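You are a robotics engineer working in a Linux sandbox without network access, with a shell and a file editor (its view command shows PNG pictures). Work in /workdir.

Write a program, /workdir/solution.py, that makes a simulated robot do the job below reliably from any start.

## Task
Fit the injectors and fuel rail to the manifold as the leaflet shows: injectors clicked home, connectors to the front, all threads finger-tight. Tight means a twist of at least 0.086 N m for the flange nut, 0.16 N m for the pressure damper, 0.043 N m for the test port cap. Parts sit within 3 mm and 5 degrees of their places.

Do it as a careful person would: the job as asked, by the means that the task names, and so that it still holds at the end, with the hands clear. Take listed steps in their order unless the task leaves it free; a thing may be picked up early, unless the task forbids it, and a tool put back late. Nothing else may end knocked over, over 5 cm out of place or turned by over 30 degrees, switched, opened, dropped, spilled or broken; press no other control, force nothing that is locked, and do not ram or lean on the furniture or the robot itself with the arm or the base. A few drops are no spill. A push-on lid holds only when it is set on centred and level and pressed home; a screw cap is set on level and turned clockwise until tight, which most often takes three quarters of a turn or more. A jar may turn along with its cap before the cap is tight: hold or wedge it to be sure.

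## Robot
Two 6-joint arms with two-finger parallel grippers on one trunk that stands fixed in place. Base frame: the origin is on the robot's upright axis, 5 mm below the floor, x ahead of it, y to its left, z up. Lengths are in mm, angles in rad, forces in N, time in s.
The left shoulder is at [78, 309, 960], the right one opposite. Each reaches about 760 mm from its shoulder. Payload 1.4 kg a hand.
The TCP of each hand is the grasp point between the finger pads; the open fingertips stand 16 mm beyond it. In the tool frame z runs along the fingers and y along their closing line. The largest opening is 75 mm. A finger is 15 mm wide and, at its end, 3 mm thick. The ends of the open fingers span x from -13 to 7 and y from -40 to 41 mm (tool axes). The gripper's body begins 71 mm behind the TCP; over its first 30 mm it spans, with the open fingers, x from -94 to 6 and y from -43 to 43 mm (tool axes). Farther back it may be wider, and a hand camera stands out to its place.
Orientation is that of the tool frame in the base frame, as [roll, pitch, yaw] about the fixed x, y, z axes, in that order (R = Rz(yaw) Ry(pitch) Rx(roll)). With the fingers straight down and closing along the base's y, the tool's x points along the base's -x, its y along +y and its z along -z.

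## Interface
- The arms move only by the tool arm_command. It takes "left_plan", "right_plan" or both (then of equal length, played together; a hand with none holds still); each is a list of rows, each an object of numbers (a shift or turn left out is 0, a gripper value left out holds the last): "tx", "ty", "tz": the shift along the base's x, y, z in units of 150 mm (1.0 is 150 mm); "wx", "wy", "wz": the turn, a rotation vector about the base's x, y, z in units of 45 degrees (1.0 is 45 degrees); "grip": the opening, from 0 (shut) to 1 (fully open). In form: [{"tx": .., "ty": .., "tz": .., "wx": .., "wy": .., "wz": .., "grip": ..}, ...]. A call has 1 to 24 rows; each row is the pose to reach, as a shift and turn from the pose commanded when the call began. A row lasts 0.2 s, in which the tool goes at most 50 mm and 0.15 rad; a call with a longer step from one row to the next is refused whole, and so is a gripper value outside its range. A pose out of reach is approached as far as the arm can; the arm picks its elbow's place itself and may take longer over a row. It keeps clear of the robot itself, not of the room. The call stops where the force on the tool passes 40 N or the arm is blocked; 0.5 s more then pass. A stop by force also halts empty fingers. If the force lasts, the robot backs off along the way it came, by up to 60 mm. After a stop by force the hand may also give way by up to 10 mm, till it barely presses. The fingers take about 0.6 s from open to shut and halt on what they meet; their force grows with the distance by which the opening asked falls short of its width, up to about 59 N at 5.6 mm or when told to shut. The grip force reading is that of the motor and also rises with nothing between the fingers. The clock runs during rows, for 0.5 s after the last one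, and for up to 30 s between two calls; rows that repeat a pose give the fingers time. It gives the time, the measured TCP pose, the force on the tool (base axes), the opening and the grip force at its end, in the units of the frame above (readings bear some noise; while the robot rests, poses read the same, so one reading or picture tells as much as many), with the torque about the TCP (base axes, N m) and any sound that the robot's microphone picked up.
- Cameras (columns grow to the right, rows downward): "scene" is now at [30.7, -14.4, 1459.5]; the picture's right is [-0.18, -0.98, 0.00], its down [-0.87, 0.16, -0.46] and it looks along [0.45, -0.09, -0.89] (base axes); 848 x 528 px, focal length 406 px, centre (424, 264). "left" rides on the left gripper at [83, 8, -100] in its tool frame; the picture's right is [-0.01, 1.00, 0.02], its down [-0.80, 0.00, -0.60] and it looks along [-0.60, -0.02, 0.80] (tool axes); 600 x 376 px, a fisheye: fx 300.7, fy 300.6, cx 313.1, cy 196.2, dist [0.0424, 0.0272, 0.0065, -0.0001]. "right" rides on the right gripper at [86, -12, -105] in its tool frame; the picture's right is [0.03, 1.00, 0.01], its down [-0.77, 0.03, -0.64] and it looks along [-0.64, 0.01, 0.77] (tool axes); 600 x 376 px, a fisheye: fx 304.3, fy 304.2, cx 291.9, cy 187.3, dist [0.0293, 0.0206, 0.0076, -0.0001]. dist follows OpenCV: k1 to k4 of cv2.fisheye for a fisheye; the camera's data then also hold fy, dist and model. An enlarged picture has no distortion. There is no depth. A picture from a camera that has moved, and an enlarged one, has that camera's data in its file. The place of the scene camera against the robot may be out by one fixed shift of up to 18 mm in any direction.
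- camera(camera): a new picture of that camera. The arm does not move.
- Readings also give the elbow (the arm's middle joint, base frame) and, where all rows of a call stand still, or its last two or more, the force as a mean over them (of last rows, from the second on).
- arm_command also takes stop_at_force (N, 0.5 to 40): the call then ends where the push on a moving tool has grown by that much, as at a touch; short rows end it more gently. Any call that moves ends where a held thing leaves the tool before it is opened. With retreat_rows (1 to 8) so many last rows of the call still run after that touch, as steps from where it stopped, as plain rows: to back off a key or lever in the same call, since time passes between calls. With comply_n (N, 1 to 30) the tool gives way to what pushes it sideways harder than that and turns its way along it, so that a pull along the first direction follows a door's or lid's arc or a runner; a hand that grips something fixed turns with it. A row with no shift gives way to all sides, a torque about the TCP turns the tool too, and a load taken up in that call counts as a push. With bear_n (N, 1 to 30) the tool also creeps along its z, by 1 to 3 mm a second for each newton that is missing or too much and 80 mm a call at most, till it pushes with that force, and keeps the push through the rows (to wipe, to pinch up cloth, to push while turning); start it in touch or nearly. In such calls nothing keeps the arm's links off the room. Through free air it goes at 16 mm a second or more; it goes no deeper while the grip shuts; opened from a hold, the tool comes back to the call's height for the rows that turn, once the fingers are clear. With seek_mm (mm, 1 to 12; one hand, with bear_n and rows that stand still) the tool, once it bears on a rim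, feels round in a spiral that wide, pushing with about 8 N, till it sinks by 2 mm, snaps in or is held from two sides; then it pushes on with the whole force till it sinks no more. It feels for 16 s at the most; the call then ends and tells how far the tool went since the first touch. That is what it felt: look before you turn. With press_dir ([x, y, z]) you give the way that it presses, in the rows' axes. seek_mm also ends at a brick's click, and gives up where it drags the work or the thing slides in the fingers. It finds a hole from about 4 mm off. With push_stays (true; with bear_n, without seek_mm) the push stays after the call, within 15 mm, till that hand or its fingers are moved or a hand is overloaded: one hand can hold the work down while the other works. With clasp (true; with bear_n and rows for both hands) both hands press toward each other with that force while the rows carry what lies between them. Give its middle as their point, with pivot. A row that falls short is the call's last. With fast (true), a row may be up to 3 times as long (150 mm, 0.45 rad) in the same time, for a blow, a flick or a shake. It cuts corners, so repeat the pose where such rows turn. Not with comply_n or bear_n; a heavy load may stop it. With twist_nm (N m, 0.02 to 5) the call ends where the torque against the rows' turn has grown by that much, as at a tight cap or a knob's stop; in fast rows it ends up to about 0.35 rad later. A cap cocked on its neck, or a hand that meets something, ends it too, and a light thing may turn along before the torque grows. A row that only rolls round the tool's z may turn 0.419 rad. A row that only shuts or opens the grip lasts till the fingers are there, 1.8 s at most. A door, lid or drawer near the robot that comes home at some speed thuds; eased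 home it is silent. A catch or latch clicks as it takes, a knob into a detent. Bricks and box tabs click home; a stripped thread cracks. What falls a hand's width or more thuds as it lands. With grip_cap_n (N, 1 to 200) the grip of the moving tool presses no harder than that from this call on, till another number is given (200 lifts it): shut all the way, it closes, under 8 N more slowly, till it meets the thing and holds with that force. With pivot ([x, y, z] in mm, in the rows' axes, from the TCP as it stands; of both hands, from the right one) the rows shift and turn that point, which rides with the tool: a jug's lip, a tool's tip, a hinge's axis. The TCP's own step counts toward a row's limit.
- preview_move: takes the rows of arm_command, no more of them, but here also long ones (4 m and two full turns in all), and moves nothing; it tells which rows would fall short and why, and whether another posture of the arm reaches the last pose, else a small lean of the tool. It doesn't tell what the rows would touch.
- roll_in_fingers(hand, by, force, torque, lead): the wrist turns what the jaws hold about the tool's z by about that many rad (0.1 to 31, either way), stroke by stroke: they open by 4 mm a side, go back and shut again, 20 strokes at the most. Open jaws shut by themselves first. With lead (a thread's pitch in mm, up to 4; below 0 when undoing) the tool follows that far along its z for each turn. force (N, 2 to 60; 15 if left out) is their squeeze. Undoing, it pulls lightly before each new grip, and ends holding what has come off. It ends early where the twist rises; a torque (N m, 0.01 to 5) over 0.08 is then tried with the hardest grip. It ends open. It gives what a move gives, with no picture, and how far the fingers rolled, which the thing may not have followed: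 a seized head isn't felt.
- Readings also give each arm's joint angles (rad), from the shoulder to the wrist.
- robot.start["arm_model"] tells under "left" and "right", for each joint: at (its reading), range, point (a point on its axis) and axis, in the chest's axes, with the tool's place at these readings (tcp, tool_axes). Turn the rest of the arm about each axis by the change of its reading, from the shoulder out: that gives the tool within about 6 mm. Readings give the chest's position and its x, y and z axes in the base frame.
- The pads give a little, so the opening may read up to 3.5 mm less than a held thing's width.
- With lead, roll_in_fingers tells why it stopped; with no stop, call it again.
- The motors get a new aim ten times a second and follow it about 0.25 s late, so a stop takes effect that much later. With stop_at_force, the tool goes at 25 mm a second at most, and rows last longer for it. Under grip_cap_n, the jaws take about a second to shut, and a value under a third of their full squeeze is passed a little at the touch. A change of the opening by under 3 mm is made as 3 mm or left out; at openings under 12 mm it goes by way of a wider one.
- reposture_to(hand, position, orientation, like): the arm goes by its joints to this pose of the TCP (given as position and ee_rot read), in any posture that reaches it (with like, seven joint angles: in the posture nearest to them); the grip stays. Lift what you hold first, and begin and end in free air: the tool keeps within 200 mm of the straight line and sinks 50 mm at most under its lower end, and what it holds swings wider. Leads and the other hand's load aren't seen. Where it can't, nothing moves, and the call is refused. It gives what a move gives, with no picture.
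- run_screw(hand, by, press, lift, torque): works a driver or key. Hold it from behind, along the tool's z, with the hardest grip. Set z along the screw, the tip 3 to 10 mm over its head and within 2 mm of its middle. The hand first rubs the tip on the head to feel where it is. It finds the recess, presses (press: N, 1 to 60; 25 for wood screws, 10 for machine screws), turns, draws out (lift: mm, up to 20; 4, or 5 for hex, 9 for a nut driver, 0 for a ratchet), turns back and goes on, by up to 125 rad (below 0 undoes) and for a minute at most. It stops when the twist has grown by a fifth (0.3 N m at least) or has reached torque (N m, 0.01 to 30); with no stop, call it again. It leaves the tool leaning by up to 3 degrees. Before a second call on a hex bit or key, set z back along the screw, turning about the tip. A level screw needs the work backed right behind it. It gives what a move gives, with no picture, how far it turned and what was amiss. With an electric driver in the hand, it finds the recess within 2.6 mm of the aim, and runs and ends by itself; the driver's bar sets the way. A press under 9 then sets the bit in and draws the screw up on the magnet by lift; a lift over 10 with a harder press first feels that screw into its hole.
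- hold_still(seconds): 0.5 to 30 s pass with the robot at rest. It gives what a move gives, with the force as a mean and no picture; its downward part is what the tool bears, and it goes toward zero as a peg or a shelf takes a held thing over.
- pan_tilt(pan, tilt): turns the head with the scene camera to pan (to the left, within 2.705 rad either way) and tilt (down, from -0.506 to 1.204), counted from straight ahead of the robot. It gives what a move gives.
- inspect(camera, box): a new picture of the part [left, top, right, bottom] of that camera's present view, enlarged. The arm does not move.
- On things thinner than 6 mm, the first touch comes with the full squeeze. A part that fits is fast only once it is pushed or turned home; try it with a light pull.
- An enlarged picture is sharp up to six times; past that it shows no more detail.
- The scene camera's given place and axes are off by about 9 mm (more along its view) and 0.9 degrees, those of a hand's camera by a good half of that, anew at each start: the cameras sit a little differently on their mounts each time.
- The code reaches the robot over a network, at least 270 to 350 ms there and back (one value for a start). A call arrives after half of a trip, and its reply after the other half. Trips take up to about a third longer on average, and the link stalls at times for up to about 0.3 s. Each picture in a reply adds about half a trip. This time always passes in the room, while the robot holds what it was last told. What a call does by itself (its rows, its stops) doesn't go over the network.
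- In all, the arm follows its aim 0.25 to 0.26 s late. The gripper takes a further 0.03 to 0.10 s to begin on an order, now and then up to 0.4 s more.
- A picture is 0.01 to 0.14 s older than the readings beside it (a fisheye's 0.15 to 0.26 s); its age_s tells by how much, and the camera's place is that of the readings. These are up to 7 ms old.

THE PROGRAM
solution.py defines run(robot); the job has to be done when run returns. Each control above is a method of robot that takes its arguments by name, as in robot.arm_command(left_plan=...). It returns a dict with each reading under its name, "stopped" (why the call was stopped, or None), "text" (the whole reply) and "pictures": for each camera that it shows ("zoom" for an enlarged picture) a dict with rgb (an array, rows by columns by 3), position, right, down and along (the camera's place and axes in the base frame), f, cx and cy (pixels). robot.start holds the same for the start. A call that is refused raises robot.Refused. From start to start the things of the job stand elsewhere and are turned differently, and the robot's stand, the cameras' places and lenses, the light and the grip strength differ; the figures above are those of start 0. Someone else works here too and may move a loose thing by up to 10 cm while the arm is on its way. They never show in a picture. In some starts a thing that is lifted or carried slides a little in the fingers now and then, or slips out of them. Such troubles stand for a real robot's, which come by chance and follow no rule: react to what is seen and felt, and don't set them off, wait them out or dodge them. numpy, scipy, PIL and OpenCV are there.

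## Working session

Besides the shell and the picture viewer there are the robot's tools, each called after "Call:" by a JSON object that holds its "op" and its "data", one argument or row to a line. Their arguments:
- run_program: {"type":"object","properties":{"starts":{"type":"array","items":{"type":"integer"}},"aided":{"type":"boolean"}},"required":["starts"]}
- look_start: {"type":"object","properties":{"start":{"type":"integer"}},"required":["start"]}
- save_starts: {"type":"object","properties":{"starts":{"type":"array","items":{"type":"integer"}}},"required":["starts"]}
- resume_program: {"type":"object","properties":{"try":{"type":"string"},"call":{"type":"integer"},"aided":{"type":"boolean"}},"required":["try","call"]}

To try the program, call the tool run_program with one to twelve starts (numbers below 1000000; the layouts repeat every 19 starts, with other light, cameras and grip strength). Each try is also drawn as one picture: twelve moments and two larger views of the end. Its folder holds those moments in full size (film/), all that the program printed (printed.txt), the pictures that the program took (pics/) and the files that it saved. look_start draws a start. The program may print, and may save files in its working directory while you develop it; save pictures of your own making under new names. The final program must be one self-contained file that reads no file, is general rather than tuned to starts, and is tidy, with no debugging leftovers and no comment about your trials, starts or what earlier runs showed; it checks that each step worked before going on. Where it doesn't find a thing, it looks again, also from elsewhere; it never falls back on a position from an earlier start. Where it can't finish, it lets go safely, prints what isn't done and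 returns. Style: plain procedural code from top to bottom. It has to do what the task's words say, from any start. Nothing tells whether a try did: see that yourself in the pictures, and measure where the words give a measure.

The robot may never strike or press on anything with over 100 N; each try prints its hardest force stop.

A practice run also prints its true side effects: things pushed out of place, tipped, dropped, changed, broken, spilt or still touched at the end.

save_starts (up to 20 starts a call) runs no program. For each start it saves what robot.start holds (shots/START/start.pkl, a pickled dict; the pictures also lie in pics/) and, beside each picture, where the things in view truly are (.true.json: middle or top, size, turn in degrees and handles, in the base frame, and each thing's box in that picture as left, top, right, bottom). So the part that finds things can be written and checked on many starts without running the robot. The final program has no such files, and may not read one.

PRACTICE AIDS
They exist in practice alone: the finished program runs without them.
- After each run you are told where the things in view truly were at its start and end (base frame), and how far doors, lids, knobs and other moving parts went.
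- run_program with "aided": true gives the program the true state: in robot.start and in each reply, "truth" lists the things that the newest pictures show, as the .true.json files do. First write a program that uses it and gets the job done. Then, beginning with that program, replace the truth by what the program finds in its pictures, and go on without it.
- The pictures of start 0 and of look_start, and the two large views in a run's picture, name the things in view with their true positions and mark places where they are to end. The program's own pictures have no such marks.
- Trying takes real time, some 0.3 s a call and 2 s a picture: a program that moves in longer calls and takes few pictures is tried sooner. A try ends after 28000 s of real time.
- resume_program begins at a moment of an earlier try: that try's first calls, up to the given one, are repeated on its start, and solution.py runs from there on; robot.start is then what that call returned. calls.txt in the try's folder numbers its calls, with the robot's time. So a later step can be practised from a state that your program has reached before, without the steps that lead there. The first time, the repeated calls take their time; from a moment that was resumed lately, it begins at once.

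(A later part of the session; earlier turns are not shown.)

View /workdir/pics/v.png

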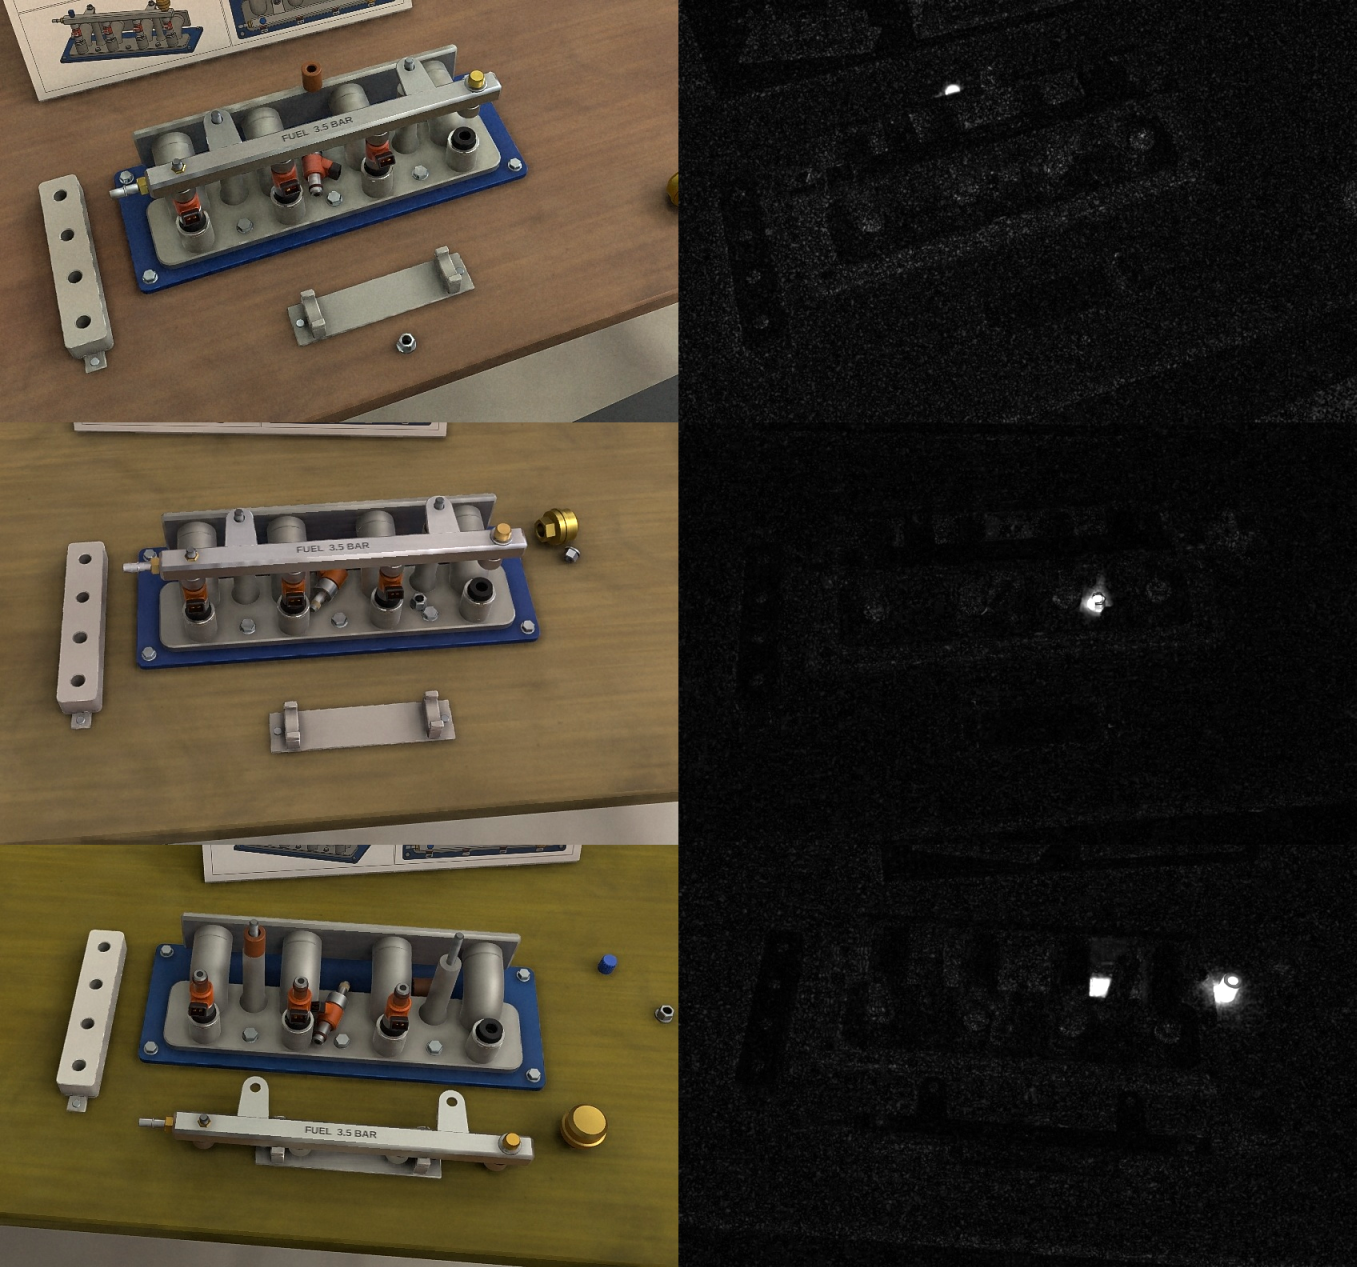

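```bash
cd /workdir && ls && wc -l src/*
```

```text
__pycache__
data
dev
fin.sh
lg.sh
mk.sh
pics
runs
shots
solution.py
src
src_ctx3
src_ctx4
src_ctx5
src_ctx6
src_ctx7
start0
tr.sh
  107 src/10_head.py
  136 src/20_shapes.py
  220 src/30_fit.py
  205 src/40_arm.py
  200 src/50_move.py
  161 src/60_see.py
  205 src/65_find.py
  210 src/70_plan.py
  286 src/80_handle.py
  162 src/85_fit.py
   27 src/90_run.py
 1919 total
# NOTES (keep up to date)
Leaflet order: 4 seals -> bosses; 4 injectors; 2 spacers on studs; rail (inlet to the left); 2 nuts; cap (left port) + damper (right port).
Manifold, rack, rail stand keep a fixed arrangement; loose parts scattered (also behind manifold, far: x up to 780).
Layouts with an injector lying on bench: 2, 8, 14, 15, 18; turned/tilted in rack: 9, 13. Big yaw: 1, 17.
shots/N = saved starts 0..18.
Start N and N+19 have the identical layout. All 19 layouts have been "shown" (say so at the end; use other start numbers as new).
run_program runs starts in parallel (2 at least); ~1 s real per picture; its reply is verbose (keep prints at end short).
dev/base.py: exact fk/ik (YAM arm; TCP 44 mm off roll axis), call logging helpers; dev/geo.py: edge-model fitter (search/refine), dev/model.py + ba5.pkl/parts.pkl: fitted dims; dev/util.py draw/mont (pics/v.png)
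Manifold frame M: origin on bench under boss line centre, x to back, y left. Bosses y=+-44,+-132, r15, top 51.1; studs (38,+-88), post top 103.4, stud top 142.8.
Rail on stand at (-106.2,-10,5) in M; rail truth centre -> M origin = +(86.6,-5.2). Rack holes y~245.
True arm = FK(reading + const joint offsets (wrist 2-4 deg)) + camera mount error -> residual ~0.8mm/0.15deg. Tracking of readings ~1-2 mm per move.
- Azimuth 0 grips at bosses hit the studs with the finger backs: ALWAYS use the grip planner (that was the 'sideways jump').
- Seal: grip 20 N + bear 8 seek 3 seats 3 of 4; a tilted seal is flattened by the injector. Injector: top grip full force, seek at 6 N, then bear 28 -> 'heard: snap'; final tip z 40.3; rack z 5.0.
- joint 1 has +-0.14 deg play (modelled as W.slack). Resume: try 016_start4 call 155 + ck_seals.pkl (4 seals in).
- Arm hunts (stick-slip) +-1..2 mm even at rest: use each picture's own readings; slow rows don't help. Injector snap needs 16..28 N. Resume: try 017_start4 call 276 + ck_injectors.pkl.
0:020_start0:65 1:021_start1:47 2:021_start2:61 3:021_start3:63 4:021_start4:59 5:021_start5:64 6:021_start6:63 7:021_start7:63 8:021_start8:60 9:021_start9:62 10:022_start10:63 11:022_start11:63 12:022_start12:59 13:022_start13:63 14:022_start14:63 15:022_start15:64 16:022_start16:60 17:022_start17:60 18:022_start18:62 
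```

```bash
cd /workdir && cat fin.sh mk.sh && cat src/10_head* src/20_shapes*
```

```text
#!/bin/bash
# final build: src without the DEBUG lines
cd /workdir && cat src/[1-9]*.py | grep -v "^ *DEBUG(" > solution.py && python -m py_compile solution.py && wc -l solution.py && ! grep -n DEBUG solution.py
#!/bin/bash
# development build: src + debugging helpers + the given python statements
cd /workdir && (cat src/[1-9]*.py dev/dbg.py dev/dbg_run.py; for a in "$@"; do if [ -f "$a" ]; then cat "$a"; else echo "$a"; fi; done) > solution.py && python -m py_compile solution.py && wc -l solution.py
"""Fits the seals, injectors, spacers, fuel rail, nuts, cap and damper to the manifold.

Lengths are in mm. Places are given in the bench frame: its origin is on the bench under the middle
of the row of bosses, x points to the back of the manifold, y to the left and z up.
"""
from types import SimpleNamespace

import cv2
import numpy as np
from numpy.linalg import inv, norm
from scipy.sparse import csr_matrix
from scipy.sparse.csgraph import dijkstra
from scipy.spatial import ConvexHull, KDTree
from scipy.spatial.transform import Rotation

DEG = np.pi / 180
UP = np.array([0, 0, 1.0])
SIDE = {'left': 1, 'right': -1}
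W = SimpleNamespace()  # all that the program knows of the robot and the bench


class Trouble(Exception):
    """A step that did not work."""


# ---------------------------------------------------------------- frames

def unit(v):
    v = np.asarray(v, float)
    return v / (norm(v, axis=-1, keepdims=True) + 1e-12)


def about(axis, angle):
    """The turn about a coordinate axis by an angle, or by each of an array of angles."""
    i, j = (axis + 1) % 3, (axis + 2) % 3
    R = np.zeros(np.shape(angle) + (3, 3))
    R[..., axis, axis] = 1
    R[..., i, i] = R[..., j, j] = np.cos(angle)
    R[..., j, i] = np.sin(angle)
    R[..., i, j] = -R[..., j, i]
    return R


def rx(angle):
    return about(0, angle)


def ry(angle):
    return about(1, angle)


def rz(angle):
    return about(2, angle)


def frame(p=(0, 0, 0), R=np.eye(3)):
    T = np.zeros(np.broadcast_shapes(np.shape(p)[:-1], np.shape(R)[:-2]) + (4, 4))
    T[..., :3, :3], T[..., :3, 3], T[..., 3, 3] = R, p, 1
    return T


def apply(T, P):
    """Points carried by a frame, or by each of an array of frames."""
    P = np.asarray(P, float)
    return P @ np.swapaxes(T[..., :3, :3], -1, -2) + (T[..., :3, 3] if P.ndim == 1 else T[..., None, :3, 3])


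def twist(x, pivot=np.zeros(3)):
    """The motion that shifts pivot by x[:3] and turns about it by x[3:]."""
    R = Rotation.from_rotvec(x[3:]).as_matrix()
    return frame(pivot + np.asarray(x[:3]) - R @ pivot, R)


def untwist(T, pivot=np.zeros(3)):
    return np.r_[apply(T, pivot) - pivot, Rotation.from_matrix(T[:3, :3]).as_rotvec()]


def gap(A, B):
    """Shift and turn that take frame A to frame B."""
    return untwist(B @ inv(A), A[:3, 3])


def raised(T, height):
    return frame(UP * height) @ T


def backed(T, by):
    return T @ frame((0, 0, -by))


def withdrawn(T, by):
    """A tool's frame, moved halfway between straight up and back along its fingers."""
    return frame(unit(UP - T[..., :3, 2]) * by) @ T


def lean_of(T):
    return np.arccos(np.clip(T[2, 2], -1, 1)) / DEG


def wrap(angle, period=2 * np.pi):
    return (angle + period / 2) % period - period / 2


def heading(v):
    return np.arctan2(v[1], v[0])


# ---------------------------------------------------------------- shapes: edges to be seen, and convex solids that hide them

def hull(points):
    points = np.reshape(points, (-1, 3))
    planes = ConvexHull(points, qhull_options='QJ').equations
    planes = planes[np.unique(np.round(planes[:, :3], 2) + 0.0, axis=0, return_index=True)[1]]
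    middle = (points.min(0) + points.max(0)) / 2
    return planes, middle, norm(points - middle, axis=1).max()


def loft(rings, seen=True):
    """The shape through a stack of rings. An edge is its two ends and the normals of its two faces."""
    rings = np.array(rings, float)
    r = np.concatenate([rings[:1] * 0 + rings[0].mean(0), rings, rings[:1] * 0 + rings[-1].mean(0)])
    after = np.roll(r, -1, 1)
    face = unit(np.cross(after[1:] - r[:-1], r[1:] - after[:-1]))
    around = np.stack([r[1:-1], after[1:-1], face[:-1], face[1:]], 2)
    along = np.stack([r[1:-2], r[2:-1], np.roll(face, 1, 1)[1:-1], face[1:-1]], 2)
    edges = np.concatenate([around.reshape(-1, 4, 3), along.reshape(-1, 4, 3)])
    few = rings[:, ::max(1, rings.shape[1] // 12)]
    solids = [hull(few[k:k + 2]) for k in range(len(rings) - 1) if norm(rings[k + 1].mean(0) - rings[k].mean(0)) > 1.2]
    return {'edges': edges if seen else edges[:0], 'solids': solids}


def lathe(profile, x=0, y=0, n=36, turn=0):
    """An upright round or n-sided shape, from pairs of radius and height."""
    a = turn + np.arange(n) * 2 * np.pi / n
    return loft([np.c_[x + r * np.cos(a), y + r * np.sin(a), z + 0 * a] for r, z in profile])


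def slab(x0, x1, y0, y1, levels, corner=0.0, seen=True):
    """A box with round corners, from pairs of inset and height."""
    centres = [(x1 - corner, y1 - corner), (x0 + corner, y1 - corner), (x0 + corner, y0 + corner), (x1 - corner, y0 + corner)]
    steps = np.linspace(0, 1, 6) if corner else [0.5]
    rings = []
    for inset, z in levels:
        r = corner - inset if corner else -inset * 2 ** 0.5
        rings.append([(x + r * np.cos((k + s) * np.pi / 2), y + r * np.sin((k + s) * np.pi / 2), z)
                      for k, (x, y) in enumerate(centres) for s in steps])
    return loft(rings, seen)


def join(*shapes):
    return {'edges': np.concatenate([s['edges'] for s in shapes]), 'solids': sum([s['solids'] for s in shapes], [])}


def moved(shape, T):
    edges = shape['edges'] @ T[:3, :3].T
    edges[:, :2] += T[:3, 3]
    back = inv(T)
    return {'edges': edges, 'solids': [(planes @ back, apply(T, middle), size) for planes, middle, size in shape['solids']]}


BOSSES = [132, 44, -44, -132]
BOSS_TOP, BOSS_FLOOR = 51.1, 47.4
STUDS = [(38, 88), (38, -88)]
POST_TOP, STUD_TOP = 103.4, 142.8
RACK_HOLES = [(x, 245) for x in (-50, -4, 42, 88)]
RACK_BOLTS = np.array([(-79, 245), (116, 245)])
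RAIL_STAND = (-106.2, -10, 5)
INJECTOR_HOME, RAIL_HOME = 40.3, 99.6
# The parts and their places, in the leaflet's order.
JOB = ([('seal', frame((0, y, BOSS_FLOOR))) for y in BOSSES]
       + [('injector', frame((0, y, INJECTOR_HOME), rz(np.pi))) for y in BOSSES]
       + [('spacer', frame((x, y, POST_TOP))) for x, y in STUDS]
       + [('rail', frame((0, 0, RAIL_HOME)))]
       + [('nut', frame((x, y, 134.6))) for x, y in STUDS]
       + [('cap', frame((0, 130, 137.9))), ('damper', frame((0, -136, 137.9)))])


def manifold_shape():
    parts = [slab(-30.3, 109, -195.1, 195.1, [(0, 0), (0, 6.8), (0.5, 7.3)], 8.3),
             slab(-18, 58, -172, 172, [(0, 7.3), (0, 16.5), (1.6, 18.1)], 14.2),
             slab(92, 102.2, -161.3, 161.3, [(0, 23.5), (0, 69.7), (3, 72.8)]),
             slab(-71.3, 108.7, 226.7, 263.2, [(0, 0), (0.2, 23.5)], 5.3),
             slab(-126.5, -85.5, -92.9, 74.1, [(0, 0), (0, 1.8)])]
    a = np.arange(12) * np.pi / 6
    for y in BOSSES:
        parts.append(lathe([(15, 18.1), (15, 50.7), (14.6, BOSS_TOP), (12.2, BOSS_TOP), (11.1, 50.2)], 0, y))
        parts.append(moved(lathe([(15.6, 0), (15.6, 0.3)]), frame((102.2, y, 47.5), ry(np.pi / 2))))
        r = 30 - 18 * np.cos(a)
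        runner = [np.c_[57 - r * np.cos(t), y + 18 * np.sin(a), 18 + r * np.sin(t)] for t in np.linspace(0, np.pi / 2, 4)]
        parts.append(loft(runner + [runner[-1] + [35, 0, 0]], seen=False))
    for x, y, z in [(x, y, 7.3) for x in (-18.1, 97.4) for y in (-183, 183)] + [(-2.2, y, 18.1) for y in (-88, 0, 88)]:
        parts += [lathe([(7.4, z), (7.4, z + 1.3)], x, y, 24), lathe([(6.1, z + 1.3), (6.1, z + 5.2), (5.4, z + 6)], x, y, 6, np.pi / 2)]
    for x, y in STUDS:
        parts += [lathe([(14, 18.1), (10.6, 28.4), (9.9, POST_TOP)], x, y), lathe([(3.9, POST_TOP), (3.9, 141.8), (2.8, STUD_TOP)], x, y, 24)]
    return join(*parts)


def rail_shape():
    """Its origin is in the middle of the row of cups, at their lower rims."""
    def section(y, a, b, c):
        return [(x, y, 24.5 + z) for x, z in [(a, b - c), (a, c - b), (a - c, -b), (c - a, -b), (-a, c - b), (-a, b - c), (c - a, b), (a - c, b)]]
    parts = [loft([section(-158.1, 8, 7, 1.5), section(-155.1, 11, 10, 3), section(155.1, 11, 10, 3), section(158.1, 8, 7, 1.5)])]
    parts += [lathe([(10.9, 0), (10.9, 12.8)], 0, y) for y in BOSSES]
    a = np.linspace(-1.43, 1.43, 13)
    for x, y in STUDS:
        tab = [(11, y - 13.9)] + list(zip(x + 12 * np.cos(a), y + 12 * np.sin(a))) + [(11, y + 13.9)]
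        hole = lathe([(4.6, 33.2), (4.6, 33.7)], x, y, 24)
        parts += [loft([[(*p, z) for p in tab] for z in (28.9, 33.7)]), {'edges': hole['edges'][24:48], 'solids': []}]
    parts += [lathe([(9.55, 34.5), (9.55, 37.9)], 0, -136), lathe([(6.85, 37.9), (6.85, 45), (5.5, 46.3)], 0, -136),
              lathe([(6.4, 34.5), (6.4, 37.1)], 0, 130, 6), lathe([(3.9, 37.1), (3.9, 44.6), (2.9, 45.5)], 0, 130, 24)]
    inlet = join(lathe([(8, 158.1), (8, 164.4)], n=6), lathe([(4, 164.4), (4, 188.4)], n=24))
    return join(*parts, moved(inlet, frame((0, 0, 24.5), rx(-np.pi / 2))))


def finger_shape(opening):
    """Both fingers, in the tool's frame."""
    sections = [(-55, 3.2, 24.2, -80), (-30, 1.8, 13.9, -45.5), (-12.4, 0.7, 6.6, -29.7), (4, 0, 3.8, -16.2), (16, 0, 1.7, -4.7)]
    return join(*[loft([[(x, s * (opening / 2 + y), z) for x, y in [(7, inner), (7, outer), (back, (inner + outer) / 2), (back, inner)][::s]]
                        for z, inner, outer, back in sections]) for s in (-1, 1)])


MANIFOLD = manifold_shape()
LEAFLET = moved(slab(0, 297, -210, 210, [(0, -4), (0, 0)]), frame(UP * 4, ry(-np.pi / 3)))
STAND = slab(-124, -88, -90, 71, [(0, 0), (0, 25)])['solids']
# An injector has its origin at the tip of its nozzle, and its connector points along x.
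PLUG_FRAME = frame((0, 0, 35.9), ry(-0.484))
PLUG = moved(join(slab(8, 17.5, -7.9, 7.9, [(0, -4.1), (0, 4.1)]), slab(17.5, 27.6, -7.3, 7.3, [(0, -4.85), (0, 4.85)])), PLUG_FRAME)
PALM = hull([[x, y, z] for x in (9, -94) for y in (-80, 80) for z in (-53, -110)])
SHAPES = {
    'seal': lathe([(10.45, 0), (10.95, 0.5), (10.95, 11.25), (10.25, 11.95), (6.1, 11.95), (5.2, 11.05)]),
    'spacer': lathe([(9, 0), (9.4, 0.4), (9.4, 24.4), (8.7, 25.1), (5.5, 25.1), (4.5, 24.1)]),
    'cap': lathe([(7.35, 0), (7.35, 15), (6.65, 15.75)]),
    'nut': join(lathe([(8.55, 0), (8.55, 2.15)]), lathe([(7.4, 2.15), (7.4, 9.7), (6.6, 10.5)], n=6), lathe([(4.6, 10.4), (4.6, 10.5)], n=24)),
    'damper': join(lathe([(11.9, 0), (11.9, 13.2)], n=6),
                   lathe([(18, 13.2), (18, 19.8), (19.6, 19.8), (19.6, 23.3), (17.6, 23.8), (17.6, 33.3), (14.1, 37.4)])),
    'injector': join(PLUG, lathe([(3.9, 0), (4.9, 1.5), (4.9, 18.5), (10.4, 18.5), (10.4, 31.7), (10.6, 31.7), (10.6, 50.7), (9, 52.2), (6.25, 52.2),
                                  (6.25, 64.6), (7, 64.6), (7, 67.3), (6.25, 67.3), (6.25, 70.7), (5.1, 72.4), (3, 72.4), (2.9, 72.2)])),
    'rail': rail_shape()}
SIZES = {'seal': (11, 12), 'spacer': (9.4, 25.1), 'cap': (7.4, 15.8), 'nut': (8.7, 10.7), 'damper': (19.6, 37.4),
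         'injector': (10.6, 72.4), 'rail': (11, 46.3)}  # radius and height
LOW = ('seal', 'nut', 'cap')
```

```bash
cd /workdir && cat src/30_fit.py src/60_see.py
```

```text
# ---------------------------------------------------------------- fitting shapes to pictures

def project(pic, P):
    x, y, z = apply(inv(pic['T']), np.atleast_2d(P)).T
    if 'dist' in pic:
        r = np.hypot(x, y) + 1e-9
        t = np.arctan2(r, z)
        s = t * (1 + sum(k * t ** (2 * i + 2) for i, k in enumerate(pic['dist']))) / r
    else:
        s = 1 / np.maximum(z, 1e-3)
    return np.c_[pic['cx'] + pic['f'] * s * x, pic['cy'] + pic.get('fy', pic['f']) * s * y]


def rays(pic, uv):
    x, y = ((np.atleast_2d(uv) - [pic['cx'], pic['cy']]) / [pic['f'], pic.get('fy', pic['f'])]).T
    z = np.ones_like(x)
    if 'dist' in pic:
        t = r = np.hypot(x, y) + 1e-9
        for _ in range(10):
            t = r / (1 + sum(k * t ** (2 * i + 2) for i, k in enumerate(pic['dist'])))
        z = r / np.tan(t)
    return unit(np.c_[x, y, z]) @ pic['T'][:3, :3].T


def inside(pic, uv, margin=4):
    return np.all((uv > margin) & (uv < np.array(pic['rgb'].shape[1::-1]) - 1 - margin), axis=1)


def hidden(P, eye, solids):
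    """Which points have a solid between them and the eye."""
    length = norm(eye - P, axis=1)
    way = (eye - P) / length[:, None]
    out = np.zeros(len(P), bool)
    for planes, middle, size in solids:
        to = middle - P
        along = (to * way).sum(1)
        i = np.flatnonzero(~out & ((to ** 2).sum(1) - along ** 2 < size ** 2) & (along > -size))
        if len(i):
            height = P[i] @ planes[:, :3].T + planes[:, 3] + 0.25
            rate = way[i] @ planes[:, :3].T
            t = -height / np.where(abs(rate) < 1e-9, 1e-9, rate)
            enter = np.maximum(np.where(rate <= -1e-9, t, -1e9).max(1), 0.8)
            out[i] = enter < np.minimum(np.where(rate > -1e-9, t, 1e9).min(1), length[i])
    return out


def shows(pic, P, solids, margin=4):
    """Which points are to be seen in a picture."""
    seen = inside(pic, project(pic, P), margin) & ((P - pic['T'][:3, 3]) @ pic['T'][:3, 2] > 0)
    seen[seen] = ~hidden(P[seen], pic['T'][:3, 3], solids)
    return seen


def outline(shape, pic, blockers=(), spacing=4.0):
    """Points and tangents on those edges of a shape that the picture shows, a few pixels apart."""
    a, b, n1, n2 = shape['edges'].transpose(1, 0, 2)
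    eye = pic['T'][:3, 3]
    view = unit(eye - (a + b) / 2)
    f1, f2 = (n1 * view).sum(1), (n2 * view).sum(1)
    i = np.flatnonzero((f1 * f2 < 0) | (((n1 * n2).sum(1) < 0.87) & (np.maximum(f1, f2) > 0)))
    pixels = norm(unit(a[i] - eye) - unit(b[i] - eye), axis=1) * pic['f']
    ends = np.cumsum(pixels)
    marks = np.arange(spacing / 2, ends[-1] if len(i) else 0, spacing)
    k = np.searchsorted(ends, marks)
    share, i = 1 - (ends[k] - marks) / pixels[k], i[k]
    P = a[i] + share[:, None] * (b[i] - a[i])
    keep = np.flatnonzero(inside(pic, project(pic, P)) & ((P - eye) @ pic['T'][:3, 2] > 5))
    keep = keep[~hidden(P[keep], eye, shape['solids'] + list(blockers))]
    return P[keep], unit(b - a)[i[keep]]


def tones(pic):
    if 'tones' not in pic:
        pic['tones'] = cv2.GaussianBlur(np.log(pic['rgb'].astype(np.float32) + 20), (0, 0), 0.8)
    return pic['tones']


def lookup(image, uv):
    uv = uv.astype(np.float32)
    return cv2.remap(image, uv[..., 0], uv[..., 1], cv2.INTER_LINEAR, borderMode=cv2.BORDER_REPLICATE)


def linearise(pic, P, tangent, pivot):
    """Pixels, edge normals, and the pixels' rates of change with a shift and a turn about pivot."""
    uv = project(pic, P)
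    D = np.stack([(project(pic, P + 0.01 * e) - uv) / 0.01 for e in np.eye(3)], 2)
    t = unit(np.einsum('nij,nj->ni', D, tangent))
    return uv, np.c_[-t[:, 1], t[:, 0]], np.concatenate([D, np.cross((P - pivot)[:, None], D)], 2)


def edge_peaks(pic, uv, normal, reach):
    """Offsets and strengths of the picture's edges across each edge point of a shape."""
    d = np.arange(-reach - 2, reach + 3)
    side = np.c_[normal[:, 1], -normal[:, 0]]
    strips = [lookup(tones(pic), uv[:, None] + d[:, None] * normal[:, None] + s * side[:, None]) for s in (-1.5, 0, 1.5)]
    mean = sum(strips) / 3
    across = norm(mean[:, 2:] - mean[:, :-2], axis=2) / 2
    along = norm(strips[2] - strips[0], axis=2)[:, 2:-2] / 3
    low, mid, high = across[:, :-2], across[:, 1:-1], across[:, 2:]
    peak = (mid > low) & (mid >= high)
    offset = d[2:-2] + peak * (high - low) / (2 * np.maximum(2 * mid - low - high, 1e-6))
    return offset, peak * mid ** 2 / (mid ** 2 + 0.04 ** 2 + 6 * along ** 2)


def refine(shape, T, pics, prior, pivot, blockers=(), x=np.zeros(6)):
    """Fits the pose T of a shape to the edges in pictures. prior is the root of the covariance of its shift and turn about pivot."""
    for width in (3, 2, 1.3, 0.9):
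        placed = moved(shape, twist(prior @ x, pivot) @ T)
        found = []
        for pic in pics:
            P, tangent = outline(placed, pic, blockers)
            if len(P):
                uv, normal, rate = linearise(pic, P, tangent, pivot + (prior @ x)[:3])
                found.append((np.einsum('ni,nij->nj', normal, rate) @ prior, *edge_peaks(pic, uv, normal, int(3 * width + 1))))
        if not found:
            return SimpleNamespace(T=T, quality=0.0, count=0, x=0 * x, spread=prior @ prior.T)
        J, offset, strength = map(np.concatenate, zip(*found))
        step = 0 * x
        for _ in range(8):
            near = strength * np.exp(-0.5 * ((offset - (J @ step)[:, None]) / width) ** 2)
            weight = 1 / (near.sum(1) + 0.25) / (3 * width) ** 2
            normal = J.T @ (J * (weight * near.sum(1))[:, None]) + np.eye(6)
            step = np.linalg.solve(normal, J.T @ (weight * (near * offset).sum(1)) - x)
        x = x + step
    return SimpleNamespace(T=twist(prior @ x, pivot) @ T, quality=near.max(1).mean(), count=len(near), x=x, spread=prior @ inv(normal) @ prior.T)


def edge_maps(pic, shrink):
    """Edge strength in eight directions, in the picture made smaller by shrink."""
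    key = ('maps', shrink)
    if key not in pic:
        small = cv2.GaussianBlur(cv2.resize(tones(pic), None, fx=1 / shrink, fy=1 / shrink, interpolation=cv2.INTER_AREA), (0, 0), 0.5)
        gx, gy = cv2.Sobel(small, -1, 1, 0) / 8, cv2.Sobel(small, -1, 0, 1) / 8
        xx, yy, xy = (gx * gx).sum(2), (gy * gy).sum(2), (gx * gy).sum(2)
        maps = []
        for a in np.arange(8) * np.pi / 8:
            across = xx * np.cos(a) ** 2 + yy * np.sin(a) ** 2 + xy * np.sin(2 * a)
            m = (across / (across + 0.05 ** 2 + 6 * (xx + yy - across))).astype(np.float32)
            maps.append(cv2.GaussianBlur(m, (0, 0), 0.8) - 0.6 * cv2.GaussianBlur(m, (0, 0), 4))
        pic[key] = np.array(maps)
    return pic[key]


def search(shape, T, pics, prior, pivot, blockers=(), tries=3):
    """As refine, from a rough guess: samples poses, narrows them down from coarse to fine and refines the best few."""
    random = np.random.default_rng(0)
    placed, views = moved(shape, T), []
    for pic in pics:
        P, tangent = outline(placed, pic, blockers)
        if len(P) > 5:
            few = random.permutation(len(P))[:100 * tries]
            uv, normal, rate = linearise(pic, P[few], tangent[few], pivot)
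            views.append((pic, uv, np.round(heading(normal.T) * 8 / np.pi).astype(int) % 8, rate @ prior))
    if not views:
        return refine(shape, T, pics, prior, pivot, blockers)
    rates = np.concatenate([view[3].reshape(-1, 6) for view in views])
    power, axes = np.linalg.eigh(2 * rates.T @ rates / len(rates))
    pixels = np.sqrt(np.maximum(power, 1e-9))
    X = random.normal(size=(1000 * tries, 6))
    for shrink in [s for s in (8, 4, 4, 2, 2, 1, 1) if s <= max(1, pixels.max() / 3)]:
        score = -0.004 * (X ** 2).sum(1)
        for pic, uv, turn, rate in views:
            maps = edge_maps(pic, shrink)
            at = (((uv + 0.5).astype(np.float32) + (X @ rate.reshape(-1, 6).T).astype(np.float32).reshape(len(X), -1, 2)) / shrink).astype(int)
            score += maps[turn, np.clip(at[..., 1], 0, maps.shape[1] - 1), np.clip(at[..., 0], 0, maps.shape[2] - 1)].mean(1) / len(views)
        X, kept = X[np.argsort(-score)[:400]], []
        while len(X) and len(kept) < 25:
            kept.append(X[0])
            X = X[norm((X - X[0]) @ axes * pixels, axis=1) > 1.2 * shrink]
        kept = np.array(kept)
        scatter = (random.normal(size=(500 * tries, 6)) * np.minimum(0.7 * shrink / pixels, 0.5)) @ axes.T
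        X = np.r_[kept, kept[(random.random(len(scatter)) ** 2 * len(kept)).astype(int)] + scatter]
    starts = [kept[0]]
    for x in kept:
        if len(starts) < tries and norm((np.array(starts) - x) @ axes * pixels, axis=1).min() > 4:
            starts.append(x)
    return max([refine(shape, T, pics, prior, pivot, blockers, x) for x in starts], key=lambda fit: fit.quality)


def in_line(solids, eye, point, radius):
    """Those solids that may hide something within a radius of a point."""
    def apart(middle):
        along = np.clip((middle - point) @ unit(eye - point), 0, norm(eye - point))
        return norm(middle - point - along * unit(eye - point))
    return [solid for solid in solids if apart(solid[1]) < solid[2] + radius]


def plug_turn(T, pic, blockers):
    """The turn about its axis that takes the connector of an injector at T to where the picture has its edges and its black hood."""
    eye, middle = pic['T'][:3, 3], apply(T, UP * 45)
    scale, blockers = pic['f'] / norm(middle - eye), in_line(blockers, eye, middle, 32)
    shrink = max(1, round(scale / 2))
    maps, turns, scores = edge_maps(pic, shrink), np.arange(-180, 180, 3) * DEG, []
    hood = apply(PLUG_FRAME, [(x, y, z) for x in (19, 22.5, 26) for y in (-6, -2, 2, 6) for z in (-3, 3)])
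    for turn in turns:
        pose = T @ frame(R=rz(turn))
        shape = moved({**SHAPES['injector'], 'edges': PLUG['edges']}, pose)
        P, tangent = outline(shape, pic, blockers, scale)
        uv, normal, _ = linearise(pic, P, tangent, middle)
        u, v = np.minimum((uv + 0.5) / shrink, np.array(maps.shape[:0:-1]) - 1).astype(int).T
        edges = (maps[np.round(heading(normal.T) * 8 / np.pi).astype(int) % 8, v, u] - 0.03).sum()
        P = apply(pose, hood)
        u, v = project(pic, P[shows(pic, P, blockers + shape['solids'][2:])]).round().astype(int).T
        black = np.clip((4.45 - tones(pic)[v, u].max(-1)) / 0.2, -1, 1).sum()
        scores.append(edges + black / 4 - min(3, abs(turn) / (3 * DEG)))
    return turns[np.argmax(scores)]


def fit_kind(kind, T, pic, prior, pivot, blockers, tries=3):
    """As search, for a part of a kind. An injector may be turned any way about its axis."""
    fit = search(SHAPES[kind], T, [pic], prior, pivot, blockers, tries)
    turn = plug_turn(fit.T, pic, blockers) if kind == 'injector' and fit.count else 0
    return search(SHAPES[kind], T @ frame(R=rz(turn)), [pic], prior, pivot, blockers, tries) if abs(turn) > 4 * DEG else fit


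def loose(mm, degrees, R=np.eye(3)):
    """A prior of so many mm and degrees along and about the axes R."""
    return np.kron(np.eye(2), R) @ np.diag(np.r_[np.ones(3) * mm, np.ones(3) * degrees * DEG])


# ---------------------------------------------------------------- looking

MIDDLE = np.array([40, 0, 40.0])  # of the manifold
LANDMARKS = np.array([(x, y, 55.0) for x in (0, 90) for y in BOSSES])
SPIN = {'seal': 0.01, 'spacer': 0.01, 'cap': 0.01, 'nut': 20, 'damper': 20, 'injector': 3, 'rail': 1}  # doubt of a turn about the axis


def placed(parts):
    return [moved(SHAPES[part.kind], part.T) for part in parts if part.T is not None]


def middle_of(part, T=None):
    return apply(part.T if T is None else T, (0, 0, SIZES[part.kind][1] / 2))


def grounded(kind, T):
    """The poses T of a part, each taken up or down till the part rests on the bench."""
    return raised(T, -apply(T, SHAPES[kind]['edges'][:, 0])[..., 2].min(-1, keepdims=True))


def on_bench(part):
    return part.T[2, 3] < grounded(part.kind, part.T)[2, 3] + 3 and (part.kind != 'injector' or lean_of(part.T) > 45)


def scenery(at=np.inf):
    """The solids of all that stands on the bench, but for a part that has its middle at the given point."""
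    others = [part for part in W.parts if part.T is not None and norm(middle_of(part) - at) > 6]
    return sum([shape['solids'] for shape in [MANIFOLD, moved(LEAFLET, W.leaflet)] + placed(others)], [])


def blockers(hand, without=None):
    """All that hides things from a hand's camera, but for the manifold and the part without."""
    solids = own_hand(hand) + sum([shape['solids'] for shape in placed(part for part in W.parts if part is not without)], [])
    if W.held[hand] and W.held[hand] is not without:
        solids += moved(SHAPES[W.held[hand].kind], tool(hand) @ W.held[hand].in_hand)['solids']
    return solids


def take_bearings(hand, pivot):
    """Learns from a picture of the manifold where the hand is."""
    pic, drift, kept = snap(hand), drift_of(hand), W.P.copy()
    for doubt in (0, 5):
        W.P[drift, drift] += (doubt * DRIFT) ** 2
        if learn(lambda x: eye(hand, x), MANIFOLD, pic, pivot, blockers(hand), 0.38):
            return True
    W.P = kept
    return False


def view_poses(hand, target, farthest, floor):
    """Random poses that a hand can take, clear of all things and of the height floor, with its camera toward target."""
    azimuth, lean, tilt, right, down, distance = W.random.uniform((-np.pi, -0.7, -0.5, -0.5, -0.4, 130), (np.pi, 0.7, 0.9, 0.5, 0.05, farthest), (2500, 6)).T
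    R = rz(azimuth) @ rx(lean) @ ry(-tilt) @ DOWN
    sight = apply(mount(hand), unit(np.c_[right, down, np.ones(len(R))]) * distance[:, None])
    T = frame(target - np.einsum('nij,nj->ni', R, sight), R)
    T = T[strain(hand, T) < 1.5]
    return T[room_for(hand, hand_points(75), T, np.r_[obstacles(), [(200, 0, 400, 700, 0, floor)]]) > 12]


def shares_seen(hand, T, P, solids, wide):
    """For each of the poses T, the share of the points that a hand's camera sees, out to so wide a view."""
    carried = apply(inv(T), P).reshape(-1, 3)
    x, y, z = apply(inv(mount(hand)), carried).T
    seen = (abs(x) < wide * z) & (abs(y) < 0.58 * z) & ~hidden(carried, mount(hand)[:3, 3], finger_shape(75)['solids'] + [PALM])
    seen[seen] = ~hidden(np.tile(P, (len(T), 1))[seen], np.repeat((T @ mount(hand))[:, :3, 3], len(P), 0)[seen], solids)
    return seen.reshape(len(T), len(P)).mean(1)


def face(P, hands=None):
    """Takes a hand to where its camera sees the points well, and the manifold too. Tells which hand, if any can."""
    options = []
    for hand in hands or W.hands:
        T = view_poses(hand, P.mean(0), 400, 80 if missing('injector') else 40)
        if len(T):
            sight = (T @ mount(hand))[:, :3, 3] - P.mean(0)
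            share = shares_seen(hand, T, P[::1 + len(P) // 25], scenery(at=P.mean(0)), 0.7)
            merit = 3 * share + shares_seen(hand, T, LANDMARKS, [], 1.2) + unit(sight)[:, 2] - norm(sight, axis=1) / 300 - 0.3 * strain(hand, T)
            options += [(merit.max(), hand, T[merit.argmax()])] * int(share.max() > 0.15)
    if not options:
        return None
    _, hand, T = max(options, key=lambda option: option[0])
    travel(hand, T, 75)
    take_bearings(hand, P.mean(0))
    return hand


def calibrate(hand):
    """Learns how the camera sits from its own fingers, and the joints' errors from views of the manifold. Tells whether it could."""
    T = np.concatenate([view_poses(hand, MIDDLE + (0, y, 0), 560, 110) for y in (-120, 0, 120)])
    T = T[shares_seen(hand, T, LANDMARKS, [], 1) > 0.6]
    if len(T) < 10:
        return False
    distance = norm((T @ mount(hand))[:, :3, 3] - MIDDLE, axis=1)
    views = rough_joints(hand, T[distance < max(340, np.percentile(distance, 30))])
    for width in (20, 45, 75):
        set_jaws(hand, width)
        learn(lambda x: mount(hand, x), finger_shape(opening(hand)), snap(hand, tool(hand)[:3, 3], 60 + width), np.zeros(3), [PALM])
    bent, straight = views[views[:, 2] >= min(0.85, np.median(views[:, 2]))], views[views[:, 2] < 0.62]
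    chosen = [bent[norm(bent - np.median(bent, axis=0), axis=1).argmin()]]
    for _ in range(4):
        chosen.append(bent[np.min([norm(bent - q, axis=1) for q in chosen], axis=0).argmax()])
    if len(straight):
        chosen += [straight[straight[:, 0].argmin()], straight[straight[:, 0].argmax()]]
    good = 0
    for q in chosen:
        travel(hand, q)
        good += take_bearings(hand, MIDDLE)
    return good >= 3


def close_up(hand, part, T):
    return snap(hand) if part.kind == 'rail' else snap(hand, middle_of(part, T), 50 + SIZES[part.kind][1])


def locate(hand, part, mm, lean, spin=1.0, least=0.35):
    """Fits a part that rests somewhere, within so many mm and degrees of its last place. Tells whether it is there."""
    spread = loose(mm, 0) + loose(0, (lean, lean, spin * SPIN[part.kind]), part.T[:3, :3])
    pic = close_up(hand, part, part.T)
    fit = fit_kind(part.kind, grounded(part.kind, part.T) if on_bench(part) else part.T, pic, spread, middle_of(part), blockers(hand, part) + MANIFOLD['solids'])
    DEBUG('locate', fit, part, pic)
    if fit.quality > least and fit.count > 25:
        part.T = fit.T
        return True
    return False


def held_pose(hand):
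    return tool(hand) @ W.held[hand].in_hand


def locate_in_hand(hand):
    """Fits the part that a hand holds, which may have slid from where it was gripped. Tells whether it was made out."""
    part, T = W.held[hand], tool(hand)
    shape, pic, solids = SHAPES[part.kind], close_up(hand, part, held_pose(hand)), blockers(hand, part) + MANIFOLD['solids']
    if part.kind == 'seal':  # it squashes in the grip
        across = part.gripped[1, :3]
        shape = moved(shape, frame(R=np.eye(3) - np.outer(across, across) * (1 - min(1, (opening(hand) + 0.3) / 21.9))))
    sight = unit(PAD - mount(hand)[:3, 3])
    shallow = np.eye(6)
    shallow[:3, :3] -= 0.85 * np.outer(sight, sight) * (part.kind in LOW)  # the size of a small part does not tell how far off it is

    def within(mm, degrees):
        spread = np.kron(np.eye(2), T[:3, :3]) @ shallow @ loose((mm, 0.4, mm), (0.7, degrees, 0.7))
        spin = np.r_[0, 0, 0, held_pose(hand)[:3, 2]] * min(SPIN[part.kind], 2.5 * mm) * DEG
        return search(shape, T @ part.gripped, [pic], np.linalg.cholesky(spread @ spread.T + np.outer(spin, spin)), apply(T, PAD), solids)

    fits = near, slid = within(1, 2), within(4, 10)
    fit = slid if slid.quality > near.quality + 0.06 else near
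    if fit is slid and fit.quality > 0.3:
        part.gripped = inv(T) @ fit.T
    turn = plug_turn(fit.T, pic, solids) if part.kind == 'injector' else 0
    if abs(turn) > 4 * DEG:
        part.gripped = inv(T) @ fit.T @ frame(R=rz(turn))
        fit = within(1, 2)
    DEBUG('held', fit, part, pic, shape, fits)
    if fit.quality > 0.3 and fit.count > 25:
        part.in_hand = inv(T) @ fit.T
        return True
    return False
```

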